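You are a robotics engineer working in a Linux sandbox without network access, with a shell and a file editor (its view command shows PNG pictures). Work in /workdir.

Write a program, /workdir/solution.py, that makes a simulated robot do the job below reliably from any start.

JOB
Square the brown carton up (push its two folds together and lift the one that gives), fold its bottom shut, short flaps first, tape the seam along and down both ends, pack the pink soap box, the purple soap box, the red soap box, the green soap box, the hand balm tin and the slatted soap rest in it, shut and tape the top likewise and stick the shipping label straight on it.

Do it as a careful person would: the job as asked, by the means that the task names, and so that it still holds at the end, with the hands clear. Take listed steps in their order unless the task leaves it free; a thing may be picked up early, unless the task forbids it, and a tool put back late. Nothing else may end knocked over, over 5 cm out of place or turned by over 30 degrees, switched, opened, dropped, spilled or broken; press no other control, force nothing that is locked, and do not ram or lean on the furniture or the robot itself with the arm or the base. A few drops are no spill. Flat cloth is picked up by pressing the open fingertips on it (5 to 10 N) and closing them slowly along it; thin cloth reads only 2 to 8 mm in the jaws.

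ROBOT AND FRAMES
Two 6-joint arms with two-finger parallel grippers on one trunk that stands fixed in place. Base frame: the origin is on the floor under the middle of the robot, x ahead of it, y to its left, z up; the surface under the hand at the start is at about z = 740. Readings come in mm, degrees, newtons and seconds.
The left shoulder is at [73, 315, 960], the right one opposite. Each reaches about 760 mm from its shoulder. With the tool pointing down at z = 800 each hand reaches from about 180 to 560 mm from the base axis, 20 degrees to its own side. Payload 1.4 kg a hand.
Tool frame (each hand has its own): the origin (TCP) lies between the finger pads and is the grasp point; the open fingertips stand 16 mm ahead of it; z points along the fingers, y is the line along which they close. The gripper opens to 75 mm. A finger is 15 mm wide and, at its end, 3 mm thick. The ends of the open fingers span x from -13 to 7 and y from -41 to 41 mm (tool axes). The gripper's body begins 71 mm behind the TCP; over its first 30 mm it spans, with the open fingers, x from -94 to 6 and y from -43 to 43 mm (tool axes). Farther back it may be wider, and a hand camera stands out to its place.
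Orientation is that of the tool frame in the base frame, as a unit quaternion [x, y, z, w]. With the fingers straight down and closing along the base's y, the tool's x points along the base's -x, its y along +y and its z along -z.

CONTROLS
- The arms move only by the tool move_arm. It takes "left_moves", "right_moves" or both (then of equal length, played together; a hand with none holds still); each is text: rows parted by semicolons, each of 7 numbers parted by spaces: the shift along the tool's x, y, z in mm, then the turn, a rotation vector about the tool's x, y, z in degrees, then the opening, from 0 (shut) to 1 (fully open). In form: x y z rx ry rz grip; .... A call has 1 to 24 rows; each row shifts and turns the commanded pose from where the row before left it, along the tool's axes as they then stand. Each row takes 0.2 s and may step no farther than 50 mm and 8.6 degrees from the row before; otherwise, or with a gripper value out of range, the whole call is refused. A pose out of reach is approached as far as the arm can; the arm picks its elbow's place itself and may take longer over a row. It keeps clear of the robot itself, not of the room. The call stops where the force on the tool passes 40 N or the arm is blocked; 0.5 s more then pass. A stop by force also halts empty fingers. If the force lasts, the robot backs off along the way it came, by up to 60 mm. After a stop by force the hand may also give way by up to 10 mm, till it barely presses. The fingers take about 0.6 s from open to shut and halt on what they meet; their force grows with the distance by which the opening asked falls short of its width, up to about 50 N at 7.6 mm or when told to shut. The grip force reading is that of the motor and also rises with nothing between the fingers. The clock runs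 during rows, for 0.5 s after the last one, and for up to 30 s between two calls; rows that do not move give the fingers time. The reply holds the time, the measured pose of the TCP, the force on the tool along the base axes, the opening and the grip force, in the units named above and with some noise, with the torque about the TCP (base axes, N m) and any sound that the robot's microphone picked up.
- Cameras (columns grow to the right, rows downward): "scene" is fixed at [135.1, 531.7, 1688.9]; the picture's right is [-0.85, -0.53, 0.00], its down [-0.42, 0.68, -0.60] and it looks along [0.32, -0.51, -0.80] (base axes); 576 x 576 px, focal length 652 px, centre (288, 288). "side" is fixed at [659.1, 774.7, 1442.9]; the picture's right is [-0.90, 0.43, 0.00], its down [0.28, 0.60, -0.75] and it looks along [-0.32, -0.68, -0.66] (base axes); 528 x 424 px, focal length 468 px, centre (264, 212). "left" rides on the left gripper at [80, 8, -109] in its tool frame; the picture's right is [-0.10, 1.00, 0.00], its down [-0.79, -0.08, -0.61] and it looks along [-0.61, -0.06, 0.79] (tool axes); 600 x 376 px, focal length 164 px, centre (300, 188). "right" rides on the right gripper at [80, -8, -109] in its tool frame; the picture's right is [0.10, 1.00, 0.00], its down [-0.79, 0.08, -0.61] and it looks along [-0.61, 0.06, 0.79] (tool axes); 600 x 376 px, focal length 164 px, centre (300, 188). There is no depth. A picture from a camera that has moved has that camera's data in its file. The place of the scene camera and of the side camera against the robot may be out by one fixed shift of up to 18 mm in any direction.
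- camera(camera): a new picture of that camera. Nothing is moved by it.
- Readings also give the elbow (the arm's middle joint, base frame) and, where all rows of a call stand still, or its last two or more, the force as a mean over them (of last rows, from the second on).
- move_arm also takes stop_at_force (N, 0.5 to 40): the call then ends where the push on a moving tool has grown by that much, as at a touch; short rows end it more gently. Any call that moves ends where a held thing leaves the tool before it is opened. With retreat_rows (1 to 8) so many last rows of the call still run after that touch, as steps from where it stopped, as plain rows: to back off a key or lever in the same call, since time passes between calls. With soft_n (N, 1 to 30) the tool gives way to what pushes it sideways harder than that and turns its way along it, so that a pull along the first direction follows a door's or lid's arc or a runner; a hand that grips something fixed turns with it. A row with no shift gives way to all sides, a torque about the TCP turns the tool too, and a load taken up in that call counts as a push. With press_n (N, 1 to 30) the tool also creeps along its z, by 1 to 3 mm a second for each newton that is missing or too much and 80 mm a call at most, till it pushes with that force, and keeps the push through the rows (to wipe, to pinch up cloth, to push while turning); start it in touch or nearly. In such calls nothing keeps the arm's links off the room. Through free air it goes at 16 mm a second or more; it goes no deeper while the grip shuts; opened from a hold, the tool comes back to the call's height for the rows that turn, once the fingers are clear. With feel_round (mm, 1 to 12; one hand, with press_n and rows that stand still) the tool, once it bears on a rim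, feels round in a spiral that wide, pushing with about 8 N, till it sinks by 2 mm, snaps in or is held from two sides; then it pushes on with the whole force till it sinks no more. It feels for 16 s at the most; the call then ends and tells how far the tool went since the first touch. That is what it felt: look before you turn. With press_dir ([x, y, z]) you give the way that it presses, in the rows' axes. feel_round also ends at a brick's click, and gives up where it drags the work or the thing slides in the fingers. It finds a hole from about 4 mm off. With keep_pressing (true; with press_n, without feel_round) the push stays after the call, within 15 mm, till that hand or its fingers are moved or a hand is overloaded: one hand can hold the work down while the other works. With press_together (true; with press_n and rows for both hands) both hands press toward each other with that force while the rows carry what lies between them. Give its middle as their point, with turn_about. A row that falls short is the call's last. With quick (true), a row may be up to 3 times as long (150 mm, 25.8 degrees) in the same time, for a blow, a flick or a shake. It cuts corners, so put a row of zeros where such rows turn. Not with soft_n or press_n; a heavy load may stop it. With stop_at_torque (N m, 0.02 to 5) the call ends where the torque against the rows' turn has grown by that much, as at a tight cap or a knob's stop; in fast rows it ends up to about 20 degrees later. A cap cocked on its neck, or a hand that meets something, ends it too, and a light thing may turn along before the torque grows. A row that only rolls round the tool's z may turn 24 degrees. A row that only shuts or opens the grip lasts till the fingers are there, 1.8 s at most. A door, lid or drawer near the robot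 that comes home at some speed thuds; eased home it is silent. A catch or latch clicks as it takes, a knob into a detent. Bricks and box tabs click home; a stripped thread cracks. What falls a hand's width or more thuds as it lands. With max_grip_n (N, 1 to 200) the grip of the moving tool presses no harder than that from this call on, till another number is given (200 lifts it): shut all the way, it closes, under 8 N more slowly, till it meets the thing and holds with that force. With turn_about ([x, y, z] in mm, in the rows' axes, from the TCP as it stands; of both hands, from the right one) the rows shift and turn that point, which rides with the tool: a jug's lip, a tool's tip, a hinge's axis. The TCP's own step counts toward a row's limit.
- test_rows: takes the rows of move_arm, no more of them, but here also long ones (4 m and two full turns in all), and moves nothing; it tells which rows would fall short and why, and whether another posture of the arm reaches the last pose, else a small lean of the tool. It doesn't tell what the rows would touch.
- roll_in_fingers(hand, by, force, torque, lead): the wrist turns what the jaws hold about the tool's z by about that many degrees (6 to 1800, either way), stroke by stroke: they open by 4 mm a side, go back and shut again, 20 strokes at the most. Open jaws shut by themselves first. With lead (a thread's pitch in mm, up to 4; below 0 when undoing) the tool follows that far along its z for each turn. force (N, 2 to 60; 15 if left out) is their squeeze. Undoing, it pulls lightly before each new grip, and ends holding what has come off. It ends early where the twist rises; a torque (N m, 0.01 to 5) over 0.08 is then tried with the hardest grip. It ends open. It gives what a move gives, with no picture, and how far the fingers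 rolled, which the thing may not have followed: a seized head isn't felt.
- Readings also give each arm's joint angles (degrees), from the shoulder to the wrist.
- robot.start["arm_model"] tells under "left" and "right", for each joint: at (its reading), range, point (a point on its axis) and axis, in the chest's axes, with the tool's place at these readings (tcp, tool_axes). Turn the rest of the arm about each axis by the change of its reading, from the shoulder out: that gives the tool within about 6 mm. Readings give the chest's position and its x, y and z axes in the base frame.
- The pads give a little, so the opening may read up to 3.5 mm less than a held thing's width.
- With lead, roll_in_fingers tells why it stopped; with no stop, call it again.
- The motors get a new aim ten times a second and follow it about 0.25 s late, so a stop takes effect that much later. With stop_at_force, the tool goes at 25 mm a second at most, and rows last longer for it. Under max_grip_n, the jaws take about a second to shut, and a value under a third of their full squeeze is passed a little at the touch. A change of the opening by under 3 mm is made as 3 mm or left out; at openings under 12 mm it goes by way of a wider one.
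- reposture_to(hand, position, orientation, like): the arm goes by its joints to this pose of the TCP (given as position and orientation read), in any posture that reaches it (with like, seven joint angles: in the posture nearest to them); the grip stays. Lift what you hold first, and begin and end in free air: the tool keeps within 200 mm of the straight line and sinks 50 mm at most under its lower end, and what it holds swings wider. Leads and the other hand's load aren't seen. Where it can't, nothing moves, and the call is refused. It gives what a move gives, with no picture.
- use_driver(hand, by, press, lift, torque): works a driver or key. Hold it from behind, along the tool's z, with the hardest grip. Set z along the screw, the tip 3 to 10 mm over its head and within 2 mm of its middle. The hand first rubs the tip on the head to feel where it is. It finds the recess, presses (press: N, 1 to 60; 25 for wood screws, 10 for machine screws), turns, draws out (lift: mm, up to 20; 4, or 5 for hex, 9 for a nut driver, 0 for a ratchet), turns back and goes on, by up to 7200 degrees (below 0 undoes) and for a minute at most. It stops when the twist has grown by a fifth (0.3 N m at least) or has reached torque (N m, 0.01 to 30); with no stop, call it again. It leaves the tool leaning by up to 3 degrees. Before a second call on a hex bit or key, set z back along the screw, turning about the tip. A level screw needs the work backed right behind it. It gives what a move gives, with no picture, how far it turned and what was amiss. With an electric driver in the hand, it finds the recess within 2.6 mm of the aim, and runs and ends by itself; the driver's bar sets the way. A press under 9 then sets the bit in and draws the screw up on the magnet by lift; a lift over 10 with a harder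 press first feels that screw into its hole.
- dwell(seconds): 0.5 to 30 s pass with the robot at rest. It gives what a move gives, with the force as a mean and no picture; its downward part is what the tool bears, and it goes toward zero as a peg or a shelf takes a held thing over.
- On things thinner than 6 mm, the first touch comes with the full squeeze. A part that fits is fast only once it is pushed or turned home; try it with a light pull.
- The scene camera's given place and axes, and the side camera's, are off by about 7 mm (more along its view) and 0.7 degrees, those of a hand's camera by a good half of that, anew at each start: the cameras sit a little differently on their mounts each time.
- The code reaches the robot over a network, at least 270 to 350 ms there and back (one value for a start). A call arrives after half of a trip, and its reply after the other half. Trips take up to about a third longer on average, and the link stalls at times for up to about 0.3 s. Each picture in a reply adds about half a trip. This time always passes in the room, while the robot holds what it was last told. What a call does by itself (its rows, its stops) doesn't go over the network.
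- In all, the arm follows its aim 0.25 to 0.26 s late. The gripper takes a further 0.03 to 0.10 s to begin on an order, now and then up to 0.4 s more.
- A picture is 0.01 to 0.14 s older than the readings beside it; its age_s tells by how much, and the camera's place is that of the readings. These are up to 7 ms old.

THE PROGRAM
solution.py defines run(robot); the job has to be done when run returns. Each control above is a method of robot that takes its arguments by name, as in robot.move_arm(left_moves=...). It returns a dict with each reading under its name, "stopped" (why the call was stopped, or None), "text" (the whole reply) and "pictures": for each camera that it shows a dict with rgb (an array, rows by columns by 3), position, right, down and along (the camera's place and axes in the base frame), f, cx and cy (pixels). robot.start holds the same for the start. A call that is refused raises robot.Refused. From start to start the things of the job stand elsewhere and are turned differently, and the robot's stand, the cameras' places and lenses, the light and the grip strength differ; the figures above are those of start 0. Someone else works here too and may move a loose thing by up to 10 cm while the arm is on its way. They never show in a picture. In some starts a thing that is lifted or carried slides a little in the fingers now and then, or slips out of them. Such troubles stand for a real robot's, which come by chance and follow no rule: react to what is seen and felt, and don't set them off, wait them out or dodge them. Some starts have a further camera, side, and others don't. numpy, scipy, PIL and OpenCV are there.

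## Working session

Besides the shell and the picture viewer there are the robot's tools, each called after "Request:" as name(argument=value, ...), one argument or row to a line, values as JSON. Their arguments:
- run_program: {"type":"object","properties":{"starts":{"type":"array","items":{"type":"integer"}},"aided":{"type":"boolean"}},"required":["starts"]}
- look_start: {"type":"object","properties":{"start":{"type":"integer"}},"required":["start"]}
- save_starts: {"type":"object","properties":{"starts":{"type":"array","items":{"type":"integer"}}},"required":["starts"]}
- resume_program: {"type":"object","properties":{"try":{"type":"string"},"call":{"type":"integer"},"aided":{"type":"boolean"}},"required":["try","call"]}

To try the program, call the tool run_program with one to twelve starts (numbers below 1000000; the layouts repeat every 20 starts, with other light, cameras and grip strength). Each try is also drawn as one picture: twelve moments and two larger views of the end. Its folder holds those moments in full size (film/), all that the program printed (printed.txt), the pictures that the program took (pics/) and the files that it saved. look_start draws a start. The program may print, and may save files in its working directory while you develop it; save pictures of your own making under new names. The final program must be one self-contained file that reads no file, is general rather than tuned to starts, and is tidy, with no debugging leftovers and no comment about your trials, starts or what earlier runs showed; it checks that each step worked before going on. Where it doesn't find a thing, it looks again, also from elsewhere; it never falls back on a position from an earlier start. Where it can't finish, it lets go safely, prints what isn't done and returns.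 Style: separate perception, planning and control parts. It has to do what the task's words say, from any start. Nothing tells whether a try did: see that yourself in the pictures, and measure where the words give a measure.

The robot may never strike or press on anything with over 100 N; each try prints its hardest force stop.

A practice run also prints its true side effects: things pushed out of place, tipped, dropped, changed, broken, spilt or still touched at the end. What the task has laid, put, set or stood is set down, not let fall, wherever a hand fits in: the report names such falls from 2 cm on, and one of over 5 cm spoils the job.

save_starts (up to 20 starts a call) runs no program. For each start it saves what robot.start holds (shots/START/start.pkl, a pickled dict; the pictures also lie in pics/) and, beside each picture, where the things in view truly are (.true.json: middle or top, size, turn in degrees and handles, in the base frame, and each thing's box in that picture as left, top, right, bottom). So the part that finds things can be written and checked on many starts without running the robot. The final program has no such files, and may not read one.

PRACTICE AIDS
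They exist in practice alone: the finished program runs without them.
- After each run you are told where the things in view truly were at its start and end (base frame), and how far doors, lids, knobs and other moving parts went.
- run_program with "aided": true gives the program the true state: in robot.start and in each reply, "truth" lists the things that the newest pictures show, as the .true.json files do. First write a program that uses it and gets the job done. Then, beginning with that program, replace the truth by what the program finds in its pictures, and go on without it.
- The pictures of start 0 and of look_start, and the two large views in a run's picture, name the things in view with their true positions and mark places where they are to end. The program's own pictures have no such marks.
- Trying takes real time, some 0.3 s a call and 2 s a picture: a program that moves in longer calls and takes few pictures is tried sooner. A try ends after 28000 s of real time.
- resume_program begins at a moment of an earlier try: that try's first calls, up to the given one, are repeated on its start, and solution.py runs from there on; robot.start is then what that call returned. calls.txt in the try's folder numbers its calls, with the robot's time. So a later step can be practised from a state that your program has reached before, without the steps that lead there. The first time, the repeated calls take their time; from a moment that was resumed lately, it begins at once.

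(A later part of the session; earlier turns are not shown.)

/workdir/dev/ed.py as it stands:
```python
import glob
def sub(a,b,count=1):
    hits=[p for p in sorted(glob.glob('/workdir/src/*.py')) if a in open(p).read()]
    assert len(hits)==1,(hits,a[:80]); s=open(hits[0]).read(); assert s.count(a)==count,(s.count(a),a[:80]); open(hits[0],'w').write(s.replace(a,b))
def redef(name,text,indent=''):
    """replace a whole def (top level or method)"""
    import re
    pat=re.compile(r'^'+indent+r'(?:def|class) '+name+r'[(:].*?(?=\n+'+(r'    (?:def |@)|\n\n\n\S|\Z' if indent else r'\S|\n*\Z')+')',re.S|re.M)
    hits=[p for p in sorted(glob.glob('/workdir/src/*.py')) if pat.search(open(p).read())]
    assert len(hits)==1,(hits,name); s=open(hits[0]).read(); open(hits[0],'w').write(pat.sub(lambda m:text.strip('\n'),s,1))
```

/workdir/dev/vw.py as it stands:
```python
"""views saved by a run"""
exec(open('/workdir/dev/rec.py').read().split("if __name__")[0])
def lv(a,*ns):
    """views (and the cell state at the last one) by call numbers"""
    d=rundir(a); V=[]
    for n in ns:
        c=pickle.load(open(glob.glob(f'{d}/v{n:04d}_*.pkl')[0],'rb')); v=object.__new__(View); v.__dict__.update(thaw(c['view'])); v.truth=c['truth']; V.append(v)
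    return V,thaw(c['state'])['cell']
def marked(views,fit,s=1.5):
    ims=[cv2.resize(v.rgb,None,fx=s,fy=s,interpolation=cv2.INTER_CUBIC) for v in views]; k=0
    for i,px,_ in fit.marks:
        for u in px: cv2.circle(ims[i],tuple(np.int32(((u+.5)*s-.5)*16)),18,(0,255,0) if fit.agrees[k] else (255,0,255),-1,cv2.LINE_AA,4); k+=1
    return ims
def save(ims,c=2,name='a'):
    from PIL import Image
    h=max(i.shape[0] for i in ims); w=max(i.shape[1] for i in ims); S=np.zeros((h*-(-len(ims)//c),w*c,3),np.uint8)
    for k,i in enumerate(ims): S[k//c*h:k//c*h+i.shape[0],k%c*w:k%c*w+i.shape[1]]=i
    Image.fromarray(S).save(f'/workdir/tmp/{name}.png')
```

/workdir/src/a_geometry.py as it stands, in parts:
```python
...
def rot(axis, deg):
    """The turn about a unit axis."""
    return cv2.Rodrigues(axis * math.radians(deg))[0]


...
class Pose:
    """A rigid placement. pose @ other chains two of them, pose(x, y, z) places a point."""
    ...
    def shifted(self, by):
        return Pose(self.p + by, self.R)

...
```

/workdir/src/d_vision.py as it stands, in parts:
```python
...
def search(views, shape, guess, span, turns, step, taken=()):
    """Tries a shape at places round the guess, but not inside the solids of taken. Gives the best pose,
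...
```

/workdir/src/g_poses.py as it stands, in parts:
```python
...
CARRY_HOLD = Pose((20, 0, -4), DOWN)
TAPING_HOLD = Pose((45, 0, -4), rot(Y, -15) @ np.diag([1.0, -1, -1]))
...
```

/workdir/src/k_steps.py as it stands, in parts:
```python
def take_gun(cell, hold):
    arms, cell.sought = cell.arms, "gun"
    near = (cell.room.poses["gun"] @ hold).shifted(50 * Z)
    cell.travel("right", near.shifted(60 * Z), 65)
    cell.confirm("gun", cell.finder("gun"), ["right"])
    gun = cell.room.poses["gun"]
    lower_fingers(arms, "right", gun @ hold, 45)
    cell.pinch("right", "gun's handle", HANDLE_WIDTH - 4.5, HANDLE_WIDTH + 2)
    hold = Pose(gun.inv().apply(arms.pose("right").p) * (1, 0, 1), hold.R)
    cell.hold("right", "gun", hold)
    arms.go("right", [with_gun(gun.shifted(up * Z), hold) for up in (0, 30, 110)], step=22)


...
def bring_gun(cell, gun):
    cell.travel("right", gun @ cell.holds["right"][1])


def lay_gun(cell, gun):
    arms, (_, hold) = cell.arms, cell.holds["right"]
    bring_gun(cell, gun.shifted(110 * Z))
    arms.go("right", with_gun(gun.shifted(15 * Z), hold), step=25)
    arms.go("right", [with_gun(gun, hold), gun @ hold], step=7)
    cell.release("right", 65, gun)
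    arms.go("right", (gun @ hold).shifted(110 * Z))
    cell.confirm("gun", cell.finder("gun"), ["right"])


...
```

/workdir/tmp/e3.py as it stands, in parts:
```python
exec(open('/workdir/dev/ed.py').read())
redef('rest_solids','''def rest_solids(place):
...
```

Request:
resume_program(
  try="091_start130",
  call=167,
  aided=true,
)

```text
start 130: the program ran to its end; ended at 479 s after 82 calls; force stops 0; side effects: pk tools was pushed out of place; picture: runs/092_start130/film.png
truly, at the start (base frame, mm): brown carton middle [406.0, 22.0, 742.0], turned -90.0 degrees; pink soap box middle [332.0, 313.0, 766.0], turned -84.0 degrees; brown carton inside top [361.0, 22.0, 823.0], turned -90.0 degrees; purple soap box middle [337.0, 223.0, 766.0], turned -86.0 degrees; red soap box middle [445.0, 320.0, 766.0], turned -88.0 degrees; green soap box middle [450.0, 230.0, 766.0], turned -90.0 degrees; hand balm tin middle [545.0, 328.0, 763.0], turned -87.0 degrees; slatted soap rest middle [566.0, 237.0, 760.0], turned 3.0 degrees; shipping label middle [542.0, -474.0, 826.0], turned -91.0 degrees; brown carton front bottom flap middle [314.0, 22.0, 742.0], turned to 0.0 degrees (shut 90.0, open 0.0); brown carton back bottom flap middle [314.0, -138.0, 751.0], turned to 0.0 degrees (shut 90.0, open 0.0); brown carton left bottom flap middle [318.0, 52.0, 748.0], turned to 0.0 degrees (shut 90.0, open 0.0); brown carton back wall middle [406.0, -138.0, 751.0], turned to 178.0 degrees (shut 90.0, open 0.0); brown carton left wall middle [406.0, 52.0, 748.0], turned to 2.0 degrees (shut 90.0, open 0.0); brown carton front top flap middle [497.0, 22.0, 742.0], turned to 0.0 degrees (shut 90.0, open 0.0); brown carton left top flap middle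 [493.0, 52.0, 748.0], turned to 0.0 degrees (shut 90.0, open 0.0)
truly, at the end (base frame, mm): brown carton middle [396.0, -97.0, 871.0], turned -25.0 degrees; pink soap box middle [332.0, 313.0, 766.0], turned -84.0 degrees; brown carton inside top [431.0, -23.0, 916.0], turned -25.0 degrees; purple soap box middle [337.0, 223.0, 766.0], turned -86.0 degrees; red soap box middle [445.0, 320.0, 766.0], turned -88.0 degrees; green soap box middle [450.0, 230.0, 766.0], turned -90.0 degrees; hand balm tin middle [545.0, 328.0, 763.0], turned -87.0 degrees; slatted soap rest middle [566.0, 237.0, 760.0], turned 3.0 degrees; shipping label middle [337.0, -638.0, 825.0], turned -87.0 degrees; red tape gun middle [401.0, -465.0, 795.0], turned -102.0 degrees; packing tool board middle [317.0, -573.0, 744.0], turned -91.0 degrees; label feeder middle [363.0, -637.0, 788.0], turned -87.0 degrees; brown carton front top flap middle [396.0, -97.0, 780.0], turned to 0.2 degrees (shut 90.0, open 0.0); brown carton front bottom flap middle [410.0, -68.0, 947.0], turned to 52.4 degrees (shut 90.0, open 0.0); order board middle [447.0, 275.0, 745.0], turned -87.0 degrees; brown carton right wall middle [535.0, -71.0, 871.0], turned to 87.6 degrees (shut 90.0, open 0.0)
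truly, parts that move: brown carton front bottom flap turns from 90 (shut) to 0 (open) degrees: 0 at the start, -2.3 to 89.7 on the way, 52.4 at the end; brown carton back bottom flap turns from 90 (shut) to 0 (open) degrees: 0 at the start, -14.4 to 90.4 on the way, 53.1 at the end; brown carton left bottom flap turns from 90 (shut) to 0 (open) degrees: 0 at the start, 0 to 155.1 on the way, 92.3 at the end; brown carton back wall turns from 90 (shut) to 0 (open) degrees: 178 at the start, 45 to 178 on the way, 92.4 at the end; brown carton left wall turns from 90 (shut) to 0 (open) degrees: 2 at the start, 2 to 135 on the way, 87.6 at the end; brown carton front top flap turns from 90 (shut) to 0 (open) degrees: 0 at the start, -0.1 to 1.2 on the way, 0.2 at the end; brown carton left top flap turns from 90 (shut) to 0 (open) degrees: 0 at the start, 0 to 3.7 on the way, 1.2 at the end; brown carton back top flap turns from 90 (shut) to 0 (open) degrees: 0 at the start, 0 to 3.1 on the way, 2.1 at the end
fetch gun: the gun has been moved
fetch gun: the gun isn't where it was
fetch gun: the gun can't be found
fetch gun: the gun can't be found
fetch gun: the gun can't be found
```

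```bash
cd /workdir; cut -c1-330 runs/092_start130/log.txt | head -30; ls runs/092_start130/*.jpg; cat > tmp/t.py <<'E'
exec(open('/workdir/dev/vw.py').read())
from PIL import Image
fs=sorted(glob.glob('runs/092_start130/s0*.jpg'))[:9]
save([cv2.resize(np.array(Image.open(f))[0:260,240:520],None,fx=1.5,fy=1.5) for f in fs],3)
E
python3 tmp/t.py
```

```text
== 7 fetch_gun [167] t=331.3 real 0
   regrasp at (374,-363,-95.0) 1.00
   gun (415,-348,-0.8) z40 up1 sure 0.66 err [-0.3  3.7  0.2] z40
174 [ 436.5 -347.   883.6] [-0.2 -0.2 -5.9] {'shipping ': ([542.0, -474.0, 826.0], -91.0, 0, [825.0, 827.0]), 'red tape ': ([508.0, -331.0, 848.0], -1.0, 18, [773.0, 923.0]), 'packing t': ([508.0, -412.0, 745.0], -91.0, 0, [740.0, 751.0])}
175 [ 436.5 -347.   883.6] [-0.2 -0.2 -5.9] {'shipping ': ([542.0, -474.0, 826.0], -91.0, 0, [825.0, 827.0]), 'red tape ': ([508.0, -331.0, 848.0], -1.0, 18, [773.0, 923.0]), 'packing t': ([508.0, -412.0, 745.0], -91.0, 0, [740.0, 751.0])}
177 [ 441.  -343.1  885.5] [ 8.4  3.4 -4.5] {'shipping ': ([542.0, -475.0, 826.0], -91.0, 0, [825.0, 827.0]), 'red tape ': ([522.0, -339.0, 859.0], -13.0, 17, [783.0, 934.0]), 'packing t': ([508.0, -412.0, 745.0], -91.0, 0, [740.0, 751.0])}
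179 [ 429.  -356.1  890.7] [ 5.7  4.5 -0.2] {'shipping ': ([466.0, -547.0, 826.0], -97.0, 0, [825.0, 827.0]), 'red tape ': ([501.0, -387.0, 864.0], -40.0, 20, [782.0, 946.0]), 'packing t': ([440.0, -481.0, 745.0], -97.0, 0, [740.0, 751.0])}
181 [ 400.2 -377.5  887.2] [ 6.6 -0.7 -3.4] {'shipping ': ([334.0, -611.0, 825.0], -84.0, 1, [824.0, 826.0]), 'red tape ': ([440.0, -438.0, 849.0], -73.0, 25, [752.0, 945.0]), 'packing t': ([308.0, -548.0, 744.0], -87.0, 1, [737.0, 751.0])}
183 [ 409.  -382.6  890.7] [ 9.5  0.2 -4.1] {'shipping ': ([333.0, -611.0, 825.0], -84.0, 1, [824.0, 826.0]), 'red tape ': ([448.0, -444.0, 854.0], -76.0, 28, [752.0, 956.0]), 'packing t': ([308.0, -548.0, 744.0], -87.0, 1, [737.0, 751.0])}
   astray right 60
185 [ 396.3 -382.5  890.5] [10.2  3.  -2.5] {'shipping ': ([333.0, -611.0, 825.0], -84.0, 1, [824.0, 826.0]), 'red tape ': ([440.0, -441.0, 851.0], -73.0, 30, [744.0, 958.0]), 'packing t': ([308.0, -548.0, 744.0], -87.0, 1, [737.0, 751.0])}
187 [ 371.9 -381.8  797.3] [11.1  5.4  6. ] {'shipping ': ([333.0, -612.0, 825.0], -84.0, 1, [824.0, 826.0]), 'red tape ': ([425.0, -450.0, 784.0], -68.0, 4, [750.0, 819.0]), 'packing t': ([309.0, -548.0, 744.0], -87.0, 1, [737.0, 751.0])}
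189 [ 369.5 -380.3  787.7] [11.3 -1.6 32.8] {'shipping ': ([333.0, -612.0, 825.0], -84.0, 1, [824.0, 826.0]), 'red tape ': ([426.0, -451.0, 782.0], -69.0, 4, [747.0, 817.0]), 'packing t': ([309.0, -548.0, 744.0], -87.0, 1, [737.0, 751.0])}
   gun (380,-345,-78.8) z40 up1 sure 0.38 err [ 46.   36.6 -23.8] z39
   gun (334,-376,-54.7) z40 up1 sure 0.64 err [0.2 5.5 0.3] z39
!! [192] Trouble('the gun has been moved') ['fetch_gun:2132', 'lay_gun:2124']
      [193] TRUE trouble (433,-25,63.8) z131 up[-57.    0.1  -0.1] flaps 52 53 ? 92 shear 87.6
   astray right 45
   standing  (435,-22,65.0) flaps [52. 54. 87. 85.] sh 87.5 sure 0.94
   standing  (435,-22,65.1) flaps [-10.  -1.   3.   7.] sh 87.6 sure 0.59
   standing  (435,-22,65.1) flaps [14. 11. 48. 49.] sh 87.8 sure 0.70
   standing  (435,-22,65.0) flaps [15. 10. 92. 91.] sh 87.8 sure 0.69
   standing  (435,-22,65.0) flaps [14. 54. 88. 87.] sh 87.6 sure 0.82
   standing  (435,-22,65.0) flaps [18. 54. 88. 87.] sh 87.5 sure 0.80
   standing  (435,-22,65.1) flaps [52. 54. 88. 85.] sh 87.5 sure 0.94
   standing  (431,-20,65.3) flaps [92. 74. 90. 80.] sh 90.9 sure 0.71
      [200] TRUE  (434,-24,64.3) z131 up[-57.   0.   0.] flaps 52 53 94 92 shear 87.6
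   regrasp at (374,-363,-95.0) 1.00
   gun (333,-381,-53.3) z40 up1 sure 0.66 err [-1.5  1.1  1.7] z39
207 [ 344.6 -396.2  884.1] [ 0.5  0.5 -4.8] {'shipping ': ([332.0, -612.0, 825.0], -84.0, 1, [824.0, 826.0]), 'red tape ': ([403.0, -446.0, 890.0], -53.0, 1, [859.0, 921.0]), 'packing t': ([309.0, -549.0, 744.0], -87.0, 1, [737.0, 751.0])}
runs/092_start130/s0174_c.jpg
runs/092_start130/s0175_a.jpg
runs/092_start130/s0177_b.jpg
runs/092_start130/s0179_b.jpg
runs/092_start130/s0181_b.jpg
runs/092_start130/s0183_b.jpg
runs/092_start130/s0185_c.jpg
runs/092_start130/s0187_c.jpg
runs/092_start130/s0189_c.jpg
runs/092_start130/s0193_trouble.jpg
runs/092_start130/s0207_c.jpg
runs/092_start130/s0208_a.jpg
runs/092_start130/s0210_b.jpg
runs/092_start130/s0212_b.jpg
runs/092_start130/s0214_c.jpg
runs/092_start130/s0216_c.jpg
runs/092_start130/s0220_trouble.jpg
runs/092_start130/s0229_trouble.jpg
runs/092_start130/s0237_trouble.jpg
runs/092_start130/s0245_trouble.jpg
runs/092_start130/s0249_fail.jpg
```

View /workdir/tmp/a.png

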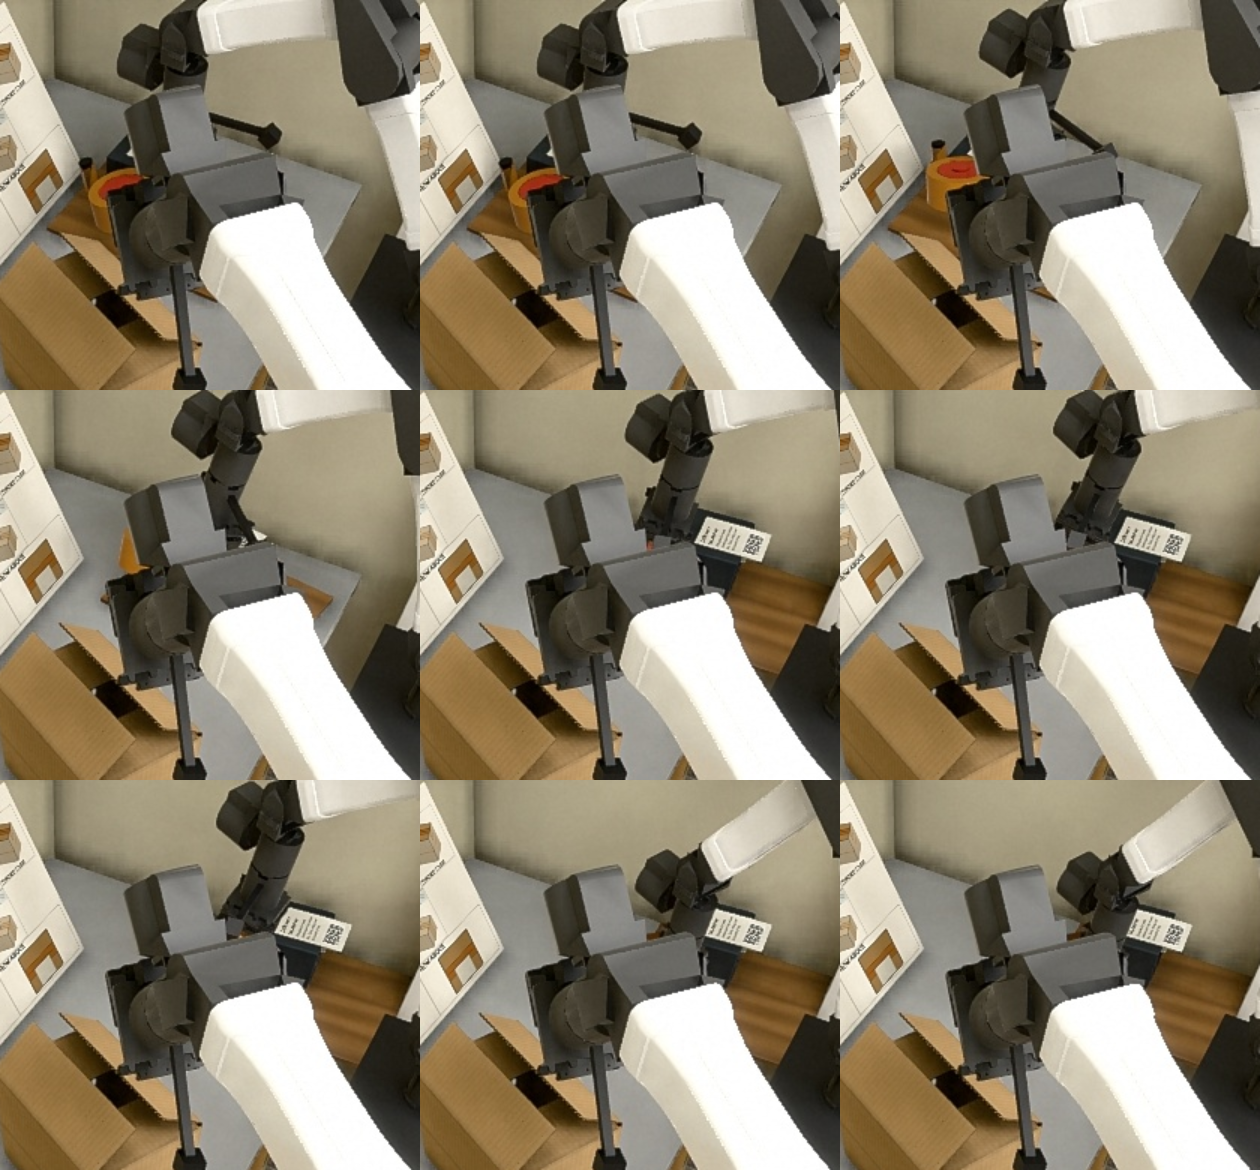

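```bash
cd /workdir; grep -h "seen \[" runs/0{8,9}*/log.txt | sed 's/  */ /g' | python3 -c "
import sys,re,numpy as np
R=[]
for l in sys.stdin:
    m=re.search(r'seen \[([^\]]*)\] sure (\S+) roller \[([^\]]*)\]',l)
    a=np.array(m[1].split(),float); b=np.array(m[3].split(),float); R.append((np.linalg.norm(a-b),l.strip()[:170]))
R.sort(reverse=True); print(len(R)); [print(round(d),l) for d,l in R[:14]]
"; grep -H "held thing left" runs/0{8,9}*/log.txt | grep '!!' | cut -c1-260; grep -n "HOLD\b\|def with_gun\|def load_balls\|def gun_balls\|ROLLER =" src/[a-h]*.py; sed -n '/^def find_held_gun/,/^def /p' src/e_find.py; sed -n '/^def load_balls/,/^def /p;/^def gun_/,/^$/p' src/c_things.py src/g_poses.py
```

```text
57
20 [203] seen [ 18. -161.9 42.9] sure 0.53 roller [ -1.3 -158.6 46.6] true [ 15.9 -160.3 43.8] handle in hand [4.4 3.8 7.8] F [ 0.4 -0.6 -4.1] w21.8
18 [621] seen [ 11.2 -158. 38. ] sure 0.55 roller [ -5.7 -157.4 45.1] true [ 9.8 -155.8 39.8] handle in hand [ 5.9 -2.4 4.8] F [ 1.1 -3.9 -2.9] w21.9
15 [558] seen [ 13.5 -163.6 46. ] sure 0.56 roller [ -0.7 -161. 48.9] true [ 15.9 -162.8 47.3] handle in hand [2.5 3.4 1.7] F [-0.6 0.7 -2.7] w21.8
14 [192] seen [ 13.6 -160.9 45.8] sure 0.42 roller [ -0.5 -158. 47.3] true [ 13.3 -160.5 46.8] handle in hand [1.2 4.2 1.5] F [-0.3 -1. -4.1] w21.8
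14 [495] seen [ 13.8 -156.8 35.9] sure 0.47 roller [ 2.3 -154.4 43.1] true [ 10.8 -152.9 39.3] handle in hand [4.5 2.3 0.4] F [-1.7 2. -5. ] w21.7
13 [632] seen [ 14.1 -153.6 43.2] sure 0.54 roller [ 1.7 -152.8 44.6] true [ 13.7 -152.4 44.1] handle in hand [1. 0.7 0.1] F [ 0.4 0.2 -3.9] w21.8
10 [533] seen [ -7.9 -149. 45.6] sure 0.49 roller [ 2.1 -147.4 46.4] true [ -2.1 -147.4 44.7] handle in hand [ 2. 2.4 -2.1] F [-2.1 1.7 -5.1] w21.8
10 [203] seen [ 3.1 -158.2 44.5] sure 0.52 roller [ -5.9 -156.1 47.6] true [ 2.8 -155.5 44.3] handle in hand [3.9 2.5 0.5] F [-0.3 -0.9 -3.4] w21.8
8 [193] seen [ -8.4 -151.3 43.8] sure 0.52 roller [ -6.8 -151.1 51.9] true [ -10.4 -144.8 46.4] handle in hand [ 6.3 -2.4 -0.5] F [-0.2 1.1 -5.9] w21.8
8 [585] seen [ -2.5 -160.9 45.4] sure 0.52 roller [ 3.5 -158.3 49.9] true [ 0.3 -159.4 49.1] handle in hand [1.2 4.2 0.6] F [-0.9 1.6 -4.8] w21.9
8 [193] seen [ -5.1 -157.7 37. ] sure 0.48 roller [ -0.3 -155.3 42.5] true [ -7. -156. 39.1] handle in hand [ 3.4 1.1 -0.4] F [-0.7 1.5 -4. ] w21.7
7 [204] seen [ -7.7 -148.5 44.4] sure 0.53 roller [ -0.6 -147. 45.5] true [ -4.9 -146.2 44.4] handle in hand [ 1.7 3.2 -2. ] F [-0.8 0.1 -3.3] w21.8
7 [540] seen [ -0.8 -159.6 43. ] sure 0.50 roller [ 2. -157.6 49.4] true [ -2.6 -156.8 45.6] handle in hand [ 4.5 3.7 -2.4] F [-1. 1.7 -4.1] w21.8
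7 [517] seen [ -0.6 -152.1 39.8] sure 0.49 roller [ 1.2 -155.1 45.7] true [ -0.4 -152.5 43.7] handle in hand [ 2.4 0. -0.9] F [-1.1 3.9 -5.2] w22.0
runs/084_start45/log.txt:!! [337] Trouble('a move ended early (stopped in row 10 (left hand): the held thing left the tool; the commanded pose is now the measured one)') ['step:2308', 'pack:2296', 'travel:1557', 'go:1472']
runs/084_start55/log.txt:!! [432] Trouble('a move ended early (stopped in row 3 (left hand): the held thing left the tool; the commanded pose is now the measured one)') ['step:2308', 'pack:2295', 'take_for_packing:2282', 'pick_up:2251', 'go:1472']
runs/084_start61/log.txt:!! [175] Trouble('a move ended early (stopped in row 7 (right hand): the held thing left the tool; the commanded pose is now the measured one)') ['fetch_gun:2041', 'take_gun:2009', 'go:1472']
runs/089_start45/log.txt:!! [338] Trouble('a move ended early (stopped in row 10 (left hand): the held thing left the tool; the commanded pose is now the measured one)') ['step:2407', 'pack:2395', 'travel:1637', 'go:1551']
runs/090_start116/log.txt:!! [366] Trouble('a move ended early (stopped in row 3 (left hand): the held thing left the tool; the commanded pose is now the measured one)') ['step:2407', 'pack:2394', 'take_for_packing:2375', 'pick_up:2340', 'go:1551']
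runs/090_start116/log.txt:!! [465] Trouble('a move ended early (stopped in row 15 (left hand): the held thing left the tool; the commanded pose is now the measured one)') ['step:2407', 'pack:2395', 'travel:1637', 'go:1551']
runs/091_start106/log.txt:!! [421] Trouble('a move ended early (stopped in row 10 (left hand): the held thing left the tool; the commanded pose is now the measured one)') ['step:2413', 'pack:2401', 'travel:1641', 'go:1549']
runs/091_start106/log.txt:!! [475] Trouble('a move ended early (stopped in row 4 (left hand): the held thing left the tool; the commanded pose is now the measured one)') ['step:2413', 'pack:2400', 'take_for_packing:2381', 'pick_up:2346', 'go:1549']
runs/091_start109/log.txt:!! [392] Trouble('a move ended early (stopped in row 3 (left hand): the held thing left the tool; the commanded pose is now the measured one)') ['step:2413', 'pack:2400', 'take_for_packing:2381', 'pick_up:2346', 'go:1549']
runs/091_start109/log.txt:!! [447] Trouble('a move ended early (stopped in row 4 (left hand): the held thing left the tool; the commanded pose is now the measured one)') ['step:2413', 'pack:2400', 'take_for_packing:2381', 'pick_up:2346', 'go:1549']
runs/091_start116/log.txt:!! [185] Trouble('a move ended early (stopped in row 15 (right hand): the held thing left the tool; the commanded pose is now the measured one)') ['fetch_gun:2132', 'lay_gun:2119', 'bring_gun:2114', 'travel:1641', 'go:1549']
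runs/091_start116/log.txt:!! [372] Trouble('a move ended early (stopped in row 1 (left hand): the held thing left the tool; the commanded pose is now the measured one)') ['step:2413', 'pack:2400', 'take_for_packing:2386', 'set_aside:2371', 'travel:1641', 'go:1
runs/091_start116/log.txt:!! [486] Trouble('a move ended early (stopped in row 5 (left hand): the held thing left the tool; the commanded pose is now the measured one)') ['step:2413', 'pack:2401', 'travel:1641', 'go:1549']
runs/091_start128/log.txt:!! [335] Trouble('a move ended early (stopped in row 1 (left hand): the held thing left the tool; the commanded pose is now the measured one)') ['step:2413', 'pack:2401', 'travel:1641', 'go:1549']
src/g_poses.py:135:CARRY_HOLD = Pose((20, 0, -4), DOWN)
src/g_poses.py:136:TAPING_HOLD = Pose((45, 0, -4), rot(Y, -15) @ np.diag([1.0, -1, -1]))
src/g_poses.py:141:def with_gun(gun, hold, push=(0, 0, 0)):
src/g_poses.py:205:def load_balls(name):
src/g_poses.py:327:            return (("right", (gun @ hold).shifted(up * Z), 65) for up in (0, 110) for hold in (TAPING_HOLD, CARRY_HOLD))
src/g_poses.py:453:    held = placed(TAPING_HOLD.inv(), GUN_BALLS)
src/g_poses.py:455:        yield "right", with_gun(gun_on(carton, y, height, tilt), TAPING_HOLD), HANDLE_WIDTH, *held
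def find_held_gun(view, gun, grip, carton):
    """Where the gun that hangs from the fingers at grip truly is against the carton, and how sure that is."""
    def slid(numbers):
        return gun @ Pose(numbers[:3]).turned(from_rotvec(numbers[3:]), grip)

    fits = [Fit([view], lambda numbers: ([view.camera], hanging_gun_solids(slid(numbers)) + carton.solids()), np.zeros(6),
                (8, 3, 5, 1, 6, 1), [], PULL_IN, vec(0, 0, 0, 0, sag, 0), play=4) for sag in (0, -8, 8, 16)]
    on_gun = [fit.agrees[fit.marks[0][2] < 4].sum() / max(15, (fit.marks[0][2] < 4).sum()) if fit.marks else 0 for fit in fits]
    return slid(fits[np.argmax(on_gun)].numbers), max(on_gun)


def tape_contrast(views, carton):
def gun_solids(gun):
    return [Solid(gun @ Pose((6.5, 0, 0)), (125, HANDLE_WIDTH, 26), "red"),
            Solid(gun @ Pose(ROLL), (2 * ROLL_RADIUS, 2 * ROLL_RADIUS, 52), "tape", drum=True),
            Solid(gun @ Pose(ROLL + 26 * Z), (74, 74, 3), "red", drum=True),
            Solid(gun @ Pose((215, -24, 0)), (62, 44, 56))]

def gun_on(carton, y, height, tilt, x=0.0):
    """The gun head down, its roller across the seam at y and this high over the top, its handle tilted forward."""
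    R = carton.place.R @ rot(X, -tilt) @ np.c_[-Z, -Y, -X]
    return Pose(carton.place(x, y, carton.top + height) - R @ ROLLER, R)

def load_balls(name):
    """Balls that cover a thing that is carried, in its own frame."""
    if name not in GOODS:
        return GUN_BALLS if name == "gun" else np.array([(-17, 0, 0, 40), (23, 0, -8, 40)], float)
    length, width, height = GOODS[name]
    return np.array([(x * (length - height) / 2, y * (width - height) / 2, height / 2, 0.6 * height)
                     for x in (-1, 0, 1) for y in (-1, 1)])


def label_pinch(label, tilt, skew, depth=11.0):
```

```bash
cd /workdir; cat src/e_find.py; sed -n '/def regrasp_place/,/^    def /p' src/g_poses.py; sed -n 1,110p src/c_things.py
```

```text
# --------------------------------------------------------------------------------------
# Perception: finding the things and the arms' errors
# --------------------------------------------------------------------------------------
FINE, PULL_IN = (5, 3, 2, 2), (10, 6, 4, 3, 2, 2)  # pixels searched for an edge, round by round
NEARBY, PLAIN = 45, 0.78


def calibrate(arms, views, poses, others, reaches):
    """Fits the arms' errors and the things' places to all views at once, and sets the views right."""
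    count = len(Arm.SPREAD)

    def unpack(numbers):
        fitted = {hand: Arm(hand, arms[hand].given_mount, numbers[i * count:(i + 1) * count])
                  for i, hand in enumerate(HANDS)}
        return fitted, dict(zip(poses, map(nudged, poses.values(), numbers[2 * count:].reshape(-1, 3))))

    def model(numbers):
        fitted, places = unpack(numbers)
        return ([fitted[view.hand].at(view.joints) @ fitted[view.hand].mount for view in views],
                [solid for name, place in places.items() for solid in SHAPES[name](place)])

    spread = np.r_[Arm.SPREAD, Arm.SPREAD, np.tile((40, 40, 8), len(poses))]
    start = np.r_[arms["left"].errors, arms["right"].errors, np.zeros(3 * len(poses))]
    fit = Fit(views, model, 0 * spread, spread, others, reaches, start)
    arms, poses = unpack(fit.numbers)
    for view in views:
        view.set_arm(arms[view.hand])
    return arms, poses, fit


def settle(views, shape, guess, others, reaches=FINE, more=(), more_spread=()):
    """Fits shape(pose, *more numbers) to the views from a near guess. Gives the pose and the fit."""
    cameras = [view.camera for view in views]
    fit = Fit(views, lambda numbers: (cameras, shape(nudged(guess, numbers), *numbers[3:])),
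              (0, 0, 0, *more), (25, 25, 12, *more_spread), others, reaches)
    return nudged(guess, fit.numbers), fit


def nearest_views(views, point, count):
    def cost(view):
        seen = view.depth(point) > 50 and view.shows(view.project(point)[None])[0]
        ray = point - view.camera.p
        return np.linalg.norm(ray) ** 2 / max(-ray[2], 1) + (0 if seen else 1e4)

    return sorted(views, key=cost)[:count]


def find(views, shape, guess, span, turns, others, step=4.0, reaches=FINE, more=((),), more_spread=(), taken=()):
    """Fits shape(pose, *more numbers) at the guess and, unless it plainly lies there, at the best place of a search.
    Gives the pose, the further numbers, and how well the outline agrees (0 to 1)."""
    def fitted(start, numbers):
        pose, fit = settle(views, shape, start, others, reaches, numbers, more_spread)
        return pose, fit.numbers[3:], fit.share

    found = [fitted(guess, more[0])] if span <= NEARBY else []
    if not found or found[0][2] < PLAIN:
        searched = [(*search(views, lambda pose: shape(pose, *numbers), guess, span, list(turns), step, taken), numbers)
                    for numbers in more]
        start, contrast, numbers = max(searched, key=lambda result: result[1])
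        pose, numbers, share = fitted(start, numbers)
        found.append((pose, numbers, min(share, 2.5 * contrast)))
    return max(found, key=lambda result: result[2])


def find_sheets(views, others):
    """The sheets of paper that lean at the back of the bench, as one slab for each strip of the table."""
    xs, slabs = np.arange(480, 800, 4.0), []
    for middle in range(-420, 421, 70):
        spots = np.array([(x, middle + y, TABLE) for x in xs for y in (-24, -8, 8, 24)])
        shades = []
        for view in views:
            pixels = view.project(spots)
            seen = view.shows(pixels) & (view.depth(spots) > 50)
            for near in (0 * X, -25 * X, 25 * Y, -25 * Y):
                seen &= Solids(others).hits(view.camera.p, spots + near - view.camera.p).min(axis=0) > 1
            shades.append(np.ma.array(view.colours(pixels[:, None])[:, 0, 2], mask=~seen).reshape(len(xs), -1))
        shades = np.ma.hstack(shades)
        rises = shades[4:] - shades[:-4]
        rise = np.ma.median(rises, axis=1).filled(0) * (rises.count(axis=1) >= 10)
        if rise.max() > 0.12:
            foot = xs[np.argmax(rise > max(0.12, 0.5 * rise.max())) + 2]
            slabs.append(Solid(Pose((foot, middle, TABLE), rot(Y, SHEET_LEAN)) @ Pose((50, 0, 160)), (100, 180, 320)))
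    return slabs


def find_thing(views, room, name, guess, span, turns, step=4.0):
    """Finds a thing of known shape, puts it into the room, and tells how sure that is (0 to 1)."""
    pose, _, sure = find(nearest_views(views, guess.p, 4), SHAPES[name], guess, span, turns,
                         room.without("table", name), step)
    room.put(name, pose)
    return sure


def find_item(views, room, name, guess, span):
    """One of the goods in the attitude of guess, on whatever bears it where it is found, and how sure that is."""
    def round_about(start, span):
        turns = [0] if "tin" in name and not on_edge(guess) else range(-min(span // 2, 90), min(span // 2, 90) + 1, 6)
        spot, _, sure = max((find(views, lambda spot: shape(spot @ attitude), start, span, turns, others, taken=taken)
                             for shape in guises(name)), key=lambda result: result[2])
        return spot, sure

    start, _ = footing(name, guess)
    attitude, others = start.inv() @ guess, room.without("table", name)
    taken = [solid for each in GOODS if each != name for solid in room.solids.get(each, ())]
    spot, sure = round_about(start, span)
    if sure < PLAIN and span == NEARBY:
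        spot, sure = max((spot, sure), round_about(start, 120), key=lambda result: result[1])
    floor = room.floor_under(spot.p, name)
    if abs(floor - spot.p[2]) > 4:
        ray = spot.p - views[0].camera.p
        spot, sure = round_about(spot.shifted(ray * (floor - spot.p[2]) / ray[2]), 24)
    if "rest" in name:
        slat_off = [round_about(spot @ Pose(side * SLAT_PITCH * X), 0) for side in (-1, 1)]
        spot, sure = max((spot, sure), *slat_off, key=lambda result: result[1])
    return spot @ attitude, sure


def find_strayed(views, room, name, guess, span):
    """One of the goods that may have fallen, however it has come to rest, and how sure that is."""
    spot, _ = footing(name, guess)
    found = [find_item(views, room, name, spot @ attitude, span + 135) for attitude in attitudes(name)]
    return max(found, key=lambda result: result[1] - 0.25 * on_edge(result[0]))


def map_bench(views, arms, room):
    """Finds the arms' errors and the things on the bench. Tells how sure the least sure finding is."""
    others = room.without("table")
    guess = search(views[:1], lying_carton, upright((370, 50, TABLE), 0), 160, range(-20, 21, 4), 8)[0]
    fitted, poses, _ = calibrate(arms, views[:1], {"carton": guess}, others, (24, 16, 10, 6))
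    fitted, poses, fit = calibrate(fitted, views, poses, others, (24, 16, 10, 6, 4, 3, 2))
    arms.update(fitted)
    room.put("carton", poses["carton"])
    sure = [fit.share,
            find_thing(views, room, "feeder", upright((470, -440, TABLE + BOARD + FEEDER_HEIGHT), 0), 200, range(-24, 25, 6), 6)]
    beside = upright((*room.poses["feeder"].p[:2], TABLE), room.poses["feeder"].yaw)
    sure += [find_thing(views, room, "gun", beside @ Pose((-120, 130, BOARD + GUN_HALF)), 130, range(-18, 19, 3)),
             find_thing(views, room, "tool board", beside @ Pose((-35, 62, 0)), 60, range(-6, 7, 3)),
             find_thing(views, room, "goods board", upright((420, 350, TABLE), 0), 190, range(-90, 90, 3), 6)]
    room.solids["goods"] = resting((315, 155, SOAP[2]), None)(room.poses["goods board"].shifted(Z * BOARD))
    room.solids["sheets"] = find_sheets(views, room.without("table"))
    room.solids["wall"] = wall_solids(room.poses["tool board"])
    return sure


def find_held_gun(view, gun, grip, carton):
    """Where the gun that hangs from the fingers at grip truly is against the carton, and how sure that is."""
    def slid(numbers):
        return gun @ Pose(numbers[:3]).turned(from_rotvec(numbers[3:]), grip)

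    fits = [Fit([view], lambda numbers: ([view.camera], hanging_gun_solids(slid(numbers)) + carton.solids()), np.zeros(6),
                (8, 3, 5, 1, 6, 1), [], PULL_IN, vec(0, 0, 0, 0, sag, 0), play=4) for sag in (0, -8, 8, 16)]
    on_gun = [fit.agrees[fit.marks[0][2] < 4].sum() / max(15, (fit.marks[0][2] < 4).sum()) if fit.marks else 0 for fit in fits]
    return slid(fits[np.argmax(on_gun)].numbers), max(on_gun)


def tape_contrast(views, carton):
    """For spots along the seam: by how much more its colour is saturated there than on the flaps beside it."""
    spots = carton.place.apply([[(x, y, carton.top) for x in (-9, 9, -52, 52)] for y in range(-96, 97, 16)])
    contrasts = []
    for view in views:
        pixels = view.project(spots)
        saturation = np.where(view.shows(pixels), view.colours(pixels)[..., 1], np.nan)
        contrasts.append(saturation[:, :2].mean(axis=1) - saturation[:, 2:].mean(axis=1))
    return np.nan_to_num(np.fmax.reduce(contrasts), nan=1.0)


def find_lying(views, guess, shears, span, others):
    """The carton on a long wall, opened to about one of these angles: its place, its angle, and how sure that is."""
    place, (shear,), sure = find(views, lying_carton, guess, span, range(-span // 5, span // 5 + 1, 4), others, 5,
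                                 PULL_IN, [(shear,) for shear in shears], (8,))
    return place, shear, sure


def find_standing(views, expected, span, others):
    """The standing carton with its upper flaps and its walls as they are, and how sure that is."""
    place, (shear, *flaps), sure = find(views, lambda place, shear, *flaps: expected.at(place, flaps, shear).solids(),
                                        expected.place, span, range(-span // 3, span // 3 + 1, 5), others, 5, PULL_IN,
                                        [(expected.shear, *expected.flaps)], (3, 10, 10, 10, 10))
    return expected.at(place, flaps, shear), sure


    def regrasp_place(self):
        """Where on its board the gun can be laid for the hand to change its hold, out of the carton's way."""
        board = self.room.poses["tool board"]
        options = [upright(board(x, y, BOARD + GUN_HALF), yaw) @ Pose(-ROLL)
                   for x in range(-120, 121, 15) for y in range(-84, 85, 14) for yaw in range(-125, -54, 10)]

        def moves(gun):
            return (("right", (gun @ hold).shifted(up * Z), 65) for up in (0, 110) for hold in (TAPING_HOLD, CARRY_HOLD))

        return self.best(options, moves, but=("gun", "tool board"),
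                         sweep=lambda gun: np.vstack([placed(gun.shifted(up * Z), GUN_BALLS) for up in (0, 40)]),
                         cost=lambda gun: max(0, gun(-57, 0, 0)[1] + 260) / 200 + abs(gun.yaw + 90) / 200)

    def turning_place(self, carton, turned):
# --------------------------------------------------------------------------------------
# The things of the job
# --------------------------------------------------------------------------------------
TABLE = 740.0
SHEET_LEAN = 32.0


class Solid:
    """A box, or a drum round its z axis. stuff says how it looks; without stuff it only hides and hinders."""

    def __init__(self, pose, size, stuff=None, drum=False):
        self.pose, self.size, self.stuff, self.drum = pose, np.array(size, float), stuff, drum


class Solids:
    """Several solids, stacked for quick questions."""

    def __init__(self, solids):
        self.R = np.array([s.pose.R for s in solids])
        self.p = np.array([s.pose.p for s in solids])
        self.half = np.array([s.size for s in solids]) / 2
        self.drums = np.array([s.drum for s in solids])

    def gaps(self, balls):
        """The distance from each ball to the nearest solid."""
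        local = np.abs((balls[None, :, :3] - self.p[:, None]) @ self.R)
        local[self.drums, :, :2] = np.linalg.norm(local[self.drums, :, :2], axis=2, keepdims=True) * (1, 0)
        beyond = local - self.half[:, None]
        distance = np.linalg.norm(np.maximum(beyond, 0), axis=2) + np.minimum(beyond.max(axis=2), 0)
        return (distance - balls[:, 3]).min(axis=0)

    def gap(self, balls):
        return self.gaps(balls).min()

    def hits(self, origin, rays):
        """How far along each ray (in ray lengths) each solid is met."""
        start = (origin - self.p)[:, None] @ self.R
        ahead = rays[None] @ self.R + 1e-9
        a, b = (-self.half[:, None] - start) / ahead, (self.half[:, None] - start) / ahead
        if self.drums.any():
            s, d, radius = start[self.drums, :, :2], ahead[self.drums, :, :2], self.half[self.drums, :1]
            middle = -(s * d).sum(axis=2) / (d * d).sum(axis=2)
            chord = np.sqrt(np.maximum(middle ** 2 - ((s * s).sum(axis=2) - radius ** 2) / (d * d).sum(axis=2), 0))
            a[self.drums, :, 0], b[self.drums, :, 0] = middle - chord, middle + chord
        near, far = np.minimum(a, b).max(axis=2), np.maximum(a, b).min(axis=2)
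        return np.where((near < far) & (near > 0), near, np.inf)


class Room:
    """What stands where: the solids and the pose of each thing, by name."""

    def __init__(self):
        self.poses = {}
        self.solids = {"table": [Solid(Pose((500, 0, TABLE - 50)), (1400, 2400, 100))],
                       "robot": [Solid(Pose((20, 0, 804)), (292, 880, 124)), Solid(Pose((0, 0, 1200)), (60, 60, 700))]
                       + [Solid(Pose(arm_base(hand) - 60 * Z), (110, 110, 120), drum=True) for hand in HANDS]}

    def put(self, name, pose, solids=None):
        self.poses[name] = pose
        self.solids[name] = SHAPES[name](pose) if solids is None else solids

    def remove(self, name):
        self.solids.pop(name, None)

    def without(self, *names):
        return [solid for name, solids in self.solids.items() if name not in names for solid in solids]

    def floor_under(self, point, but):
        """The height of the top of what lies under a point of the bench, within a hand's width."""
        above = vec(*point[:2], TABLE + 100)
        return above[2] - Solids(self.without(but, "robot")).hits(above, -Z[None]).min()

    def obstacles(self, *but):
        return Solids(self.without(*but))


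# The carton's own frame lies in the middle of the squared tube: x across the seam, y along it, z through it.
CARD = 3.5
HALF_WIDTH, HALF_LENGTH, FLAP = 81.7, 111.7, 80.0  # to the middle of the card
LONG_HINGE, SHORT_HINGE = 50.5, 46.5
NEAR, FAR, RIGHT, LEFT = range(4)  # the long flaps at -x and +x, the short ones at -y and +y
OPEN, SHUT = (0, 0, 0, 0), (90, 90, 90, 90)
ON_FLAPS, ON_BOTTOM = LONG_HINGE + FLAP + 0.5, LONG_HINGE + CARD / 2  # height of the middle as it stands
FLAT_SHEAR = 2.0
FOLD_LEFT, FOLD_RIGHT = 110.0, -270.0  # of the flat carton, from the middle of the wall that lies lowest


def carton_solids(middle, upper=OPEN, lower=OPEN, shear=90.0):
    across = vec(sin(shear), -cos(shear), 0) * (HALF_WIDTH - CARD / 2)
    first = -X * (HALF_WIDTH - CARD / 2)
    along = Y * (HALF_LENGTH - CARD / 2)
    walls = ((first, 180), (first + 2 * across, 0), (first + across - along, shear + 180), (first + across + along, shear))
    solids = []
    for i, (centre, facing) in enumerate(walls):
        length, hinge = (2 * HALF_LENGTH, LONG_HINGE) if i < 2 else (2 * HALF_WIDTH, SHORT_HINGE)
        wall = middle @ upright(centre, facing) @ Pose(X * CARD / 2)
        solids.append(Solid(wall, (CARD, length, 2 * hinge), "card"))
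        for end, angle in ((1, upper[i]), (-1, lower[i])):
            flap = wall @ Pose(end * hinge * Z, rot(Y, -end * angle)) @ Pose(end * FLAP / 2 * Z)
            solids.append(Solid(flap, (CARD, length - 9, FLAP), "card"))
    return solids


def lying_carton(place, shear=FLAT_SHEAR):
    """The carton on a long wall, an open end toward the robot; place is under the middle of that wall."""
    return carton_solids(place @ Pose(Z * (HALF_WIDTH + CARD / 2), np.c_[Z, Y, -X]), shear=shear)


class Carton:
    """The standing carton: its place on the table, whether it stands on open flaps, how its upper flaps lie
```

```bash
cd /workdir; grep -n "110" src/k_steps.py src/g_poses.py; cat > tmp/e.py <<'E'
exec(open('/workdir/dev/ed.py').read())
sub("""TAPING_HOLD = Pose((45, 0, -4), rot(Y, -15) @ np.diag([1.0, -1, -1]))""","""TAPING_HOLD = Pose((45, 0, -4), rot(Y, -15) @ np.diag([1.0, -1, -1]))
GUN_LIFT = 175.0  # so high that the gun's head passes over the feeder even if it droops from the fingers""")
sub("""for up in (0, 110) for hold in (TAPING_HOLD, CARRY_HOLD))""","""for up in (0, GUN_LIFT) for hold in (TAPING_HOLD, CARRY_HOLD))""")
sub("""hold) for up in (0, 30, 110)], step=22)""","""hold) for up in (0, 30, GUN_LIFT)], step=22)""")
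sub("""    bring_gun(cell, gun.shifted(110 * Z))""","""    bring_gun(cell, gun.shifted(GUN_LIFT * Z))""")
E
./dr > tmp/dr0.txt 2>&1; python3 tmp/e.py; ./mk; ./dr > tmp/dr1.txt 2>&1; cat tmp/dr0.txt | cut -c1-200; echo; cat tmp/dr1.txt | cut -c1-200
```

```text
src/k_steps.py:11:    arms.go("right", [with_gun(gun.shifted(up * Z), hold) for up in (0, 30, 110)], step=22)
src/k_steps.py:29:    bring_gun(cell, gun.shifted(110 * Z))
src/k_steps.py:33:    arms.go("right", (gun @ hold).shifted(110 * Z))
src/k_steps.py:364:    cell.travel("left", on_label(spot, 85, 0, 110), 0)
src/g_poses.py:279:                   if ball_gap(placed(pose(option), (0, 0, -70, 110)), other_arm) > 20]
src/g_poses.py:327:            return (("right", (gun @ hold).shifted(up * Z), 65) for up in (0, 110) for hold in (TAPING_HOLD, CARRY_HOLD))
0 | fold_long_f m-0 g99 a27 | fetch_gun m-0 g9to a36 | tape_seam m-0 g2to a20 | tape_seam m10 g2to a18 | 501s
1 | fold_long_f m-0 g99 a27 | fetch_gun m-0 g9to a44 | tape_seam m-0 g1to a20 | tape_seam m10 g1to a15 | 504s
2 | fold_long_f m-0 g99 a27 | fetch_gun m-0 g9to a50 | tape_seam m-0 g2to a20 | tape_seam m10 g2to a18 | 525s
3 | fold_long_f m-0 g99 a27 | fetch_gun m-0 g9to a36 | tape_seam m-0 g1to a20 | tape_seam m10 g1to a15 | 513s
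4 | tape_seam m8 g2to a20 | tape_seam m10 g2to a15 | stick_label m4 g-3fe a61 | 509s
5 | fold_long_f m-0 g99 a27 | fetch_gun m-0 g9to a38 | tape_seam m-0 g2to a16 | tape_seam m10 g2to a15 | stick_label m2 g-3la a57 | 505s
6 | tape_seam m10 g1to a23 | tape_seam m10 g1to a18 | 524s
7 | square_up m10 g0ro a94 | tape_seam m10 g1to a23 | tape_seam m10 g1to a18 | 534s
8 | fold_long_f m-0 g99 a27 | fetch_gun m-0 g9to a37 | tape_seam m-0 g0to a16 | tape_seam m10 g0to a15 | stick_label m3 g-3la a57 | 509s
9 | fold_long_f m-0 g99 a27 | fetch_gun m-0 g9to a48 | tape_seam m-0 g2to a20 | tape_seam m10 g1to a18 | 517s
from left carton sight_gun run_tape 20 11 11
to right robot peel_label stick_label 2 6 10
from right wall bring_gun sight_gun 6 10 12
to right wall peel_label stick_label 1 6 6
from right wall lay_label stick_label 2 -2 10
10 | fold_long_f m-0 g99 a27 | fetch_gun m-0 g9to a50 | tape_seam m-0 g1to a20 | tape_seam m10 g1to a18 | 502s
11 | fold_long_f m-0 g99 a27 | fetch_gun m-0 g9to a38 | tape_seam m-0 g1to a16 | tape_seam m10 g1to a18 | 508s
12 | fold_long_f m-0 g99 a27 | fetch_gun m-0 g9to a40 | tape_seam m-0 g1to a20 | tape_seam m10 g2to a18 | 515s
13 | fold_long_f m-0 g99 a27 | fetch_gun m-0 g9to a41 | tape_seam m-0 g1to a20 | tape_seam m10 g1to a15 | 502s
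14 | tape_seam m10 g2to a19 | tape_seam m10 g2to a19 | 537s
15 | fold_long_f m-0 g99 a27 | fetch_gun m-0 g9to a38 | tape_seam m-0 g2to a20 | pack the sl m13 g5go a90 | tape_seam m10 g2to a18 | 507s
16 | tape_seam m10 g2to a23 | tape_seam m10 g-4ro a16 | turn_to_lab m13 g49ro a4 | stick_label m10 g-3la a11 | 538s
17 | square_up m10 g-1ro a93 | stand_up m5 g1ro a99 | tape_seam m10 g2to a19 | tape_seam m10 g2to a18 | 535s
18 | fold_long_f m-0 g99 a27 | fetch_gun m-0 g9to a41 | tape_seam m-0 g1to a20 | tape_seam m10 g1to a15 | 503s
19 | fold_long_f m-0 g99 a27 | fetch_gun m-0 g9to a36 | tape_seam m-0 g1to a20 | tape_seam m10 g2to a15 | 513s
from left carton sight_gun run_tape 20 11 11
from right wall bring_gun sight_gun 2 12 12
to right robot peel_label stick_label 3 2 12
to right robot tumble stand_up 2 7 8

0 | fold_long_f m-0 g99 a27 | fetch_gun m-0 g9to a36 | tape_seam m-0 g2to a20 | tape_seam m10 g2to a18 | 504s
1 | fold_long_f m-0 g99 a27 | fetch_gun m-0 g9to a44 | tape_seam m-0 g1to a20 | tape_seam m10 g1to a18 | 508s
2 | fold_long_f m-0 g99 a27 | fetch_gun m-0 g9to a50 | tape_seam m-0 g2to a20 | tape_seam m10 g1to a15 | 526s
3 | fold_long_f m-0 g99 a27 | fetch_gun m-0 g9to a36 | tape_seam m-0 g1to a20 | tape_seam m10 g1to a18 | 509s
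4 | tape_seam m8 g2to a20 | tape_seam m9 g2to a15 | stick_label m4 g-3fe a61 | 516s
5 | fold_long_f m-0 g99 a27 | fetch_gun m-0 g9to a38 | tape_seam m-0 g2to a16 | tape_seam m10 g2to a15 | stick_label m2 g-3la a57 | 508s
6 | tape_seam m10 g1to a19 | tape_seam m-0 g1to a15 | 534s
7 | square_up m10 g0ro a94 | tape_seam m10 g1to a19 | tape_seam m-0 g1to a15 | 545s
8 | fold_long_f m-0 g99 a27 | fetch_gun m-0 g9to a37 | tape_seam m-0 g0to a20 | tape_seam m10 g-0to a15 | stick_label m3 g-3la a57 | 507s
9 | fold_long_f m-0 g99 a27 | fetch_gun m-0 g9to a48 | tape_seam m-0 g1to a16 | tape_seam m10 g1to a15 | 516s
from left carton sight_gun run_tape 20 11 11
to right robot peel_label stick_label 2 6 10
from right wall bring_gun sight_gun 6 10 12
to right wall peel_label stick_label 1 6 6
from right wall lay_label stick_label 2 -2 10
10 | fold_long_f m-0 g99 a27 | fetch_gun m-0 g9to a50 | tape_seam m-0 g1to a20 | tape_seam m10 g1to a15 | 504s
11 | fold_long_f m-0 g99 a27 | fetch_gun m-0 g9to a38 | tape_seam m-0 g1to a20 | tape_seam m10 g1to a18 | return_gun m1 g9to a99 | 514s
12 | fold_long_f m-0 g99 a27 | fetch_gun m-0 g9to a40 | tape_seam m-0 g2to a20 | tape_seam m10 g2to a18 | 515s
13 | fold_long_f m-0 g99 a27 | fetch_gun m-0 g9to a41 | tape_seam m-0 g1to a16 | tape_seam m10 g1to a18 | 508s
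14 | tape_seam m9 g2to a19 | tape_seam m7 g2to a15 | 538s
15 | fold_long_f m-0 g99 a27 | fetch_gun m-0 g9to a38 | tape_seam m-0 g2to a20 | pack the sl m13 g5go a90 | tape_seam m10 g2to a18 | 506s
16 | tape_seam m8 g2to a23 | tape_seam m9 g-4ro a19 | turn_to_lab m13 g49ro a4 | stick_label m10 g-3la a11 | 543s
17 | square_up m10 g-1ro a93 | stand_up m5 g1ro a99 | tape_seam m9 g2to a19 | tape_seam m7 g2to a15 | 535s
18 | fold_long_f m-0 g99 a27 | fetch_gun m-0 g9to a41 | tape_seam m-0 g1to a20 | tape_seam m10 g1to a18 | 509s
19 | fold_long_f m-0 g99 a27 | fetch_gun m-0 g9to a36 | tape_seam m-0 g1to a20 | tape_seam m10 g1to a18 | 517s
from left carton sight_gun run_tape 20 11 11
from right wall bring_gun sight_gun 2 12 12
to right robot peel_label stick_label 3 2 12
to right robot tumble stand_up 2 7 8
```

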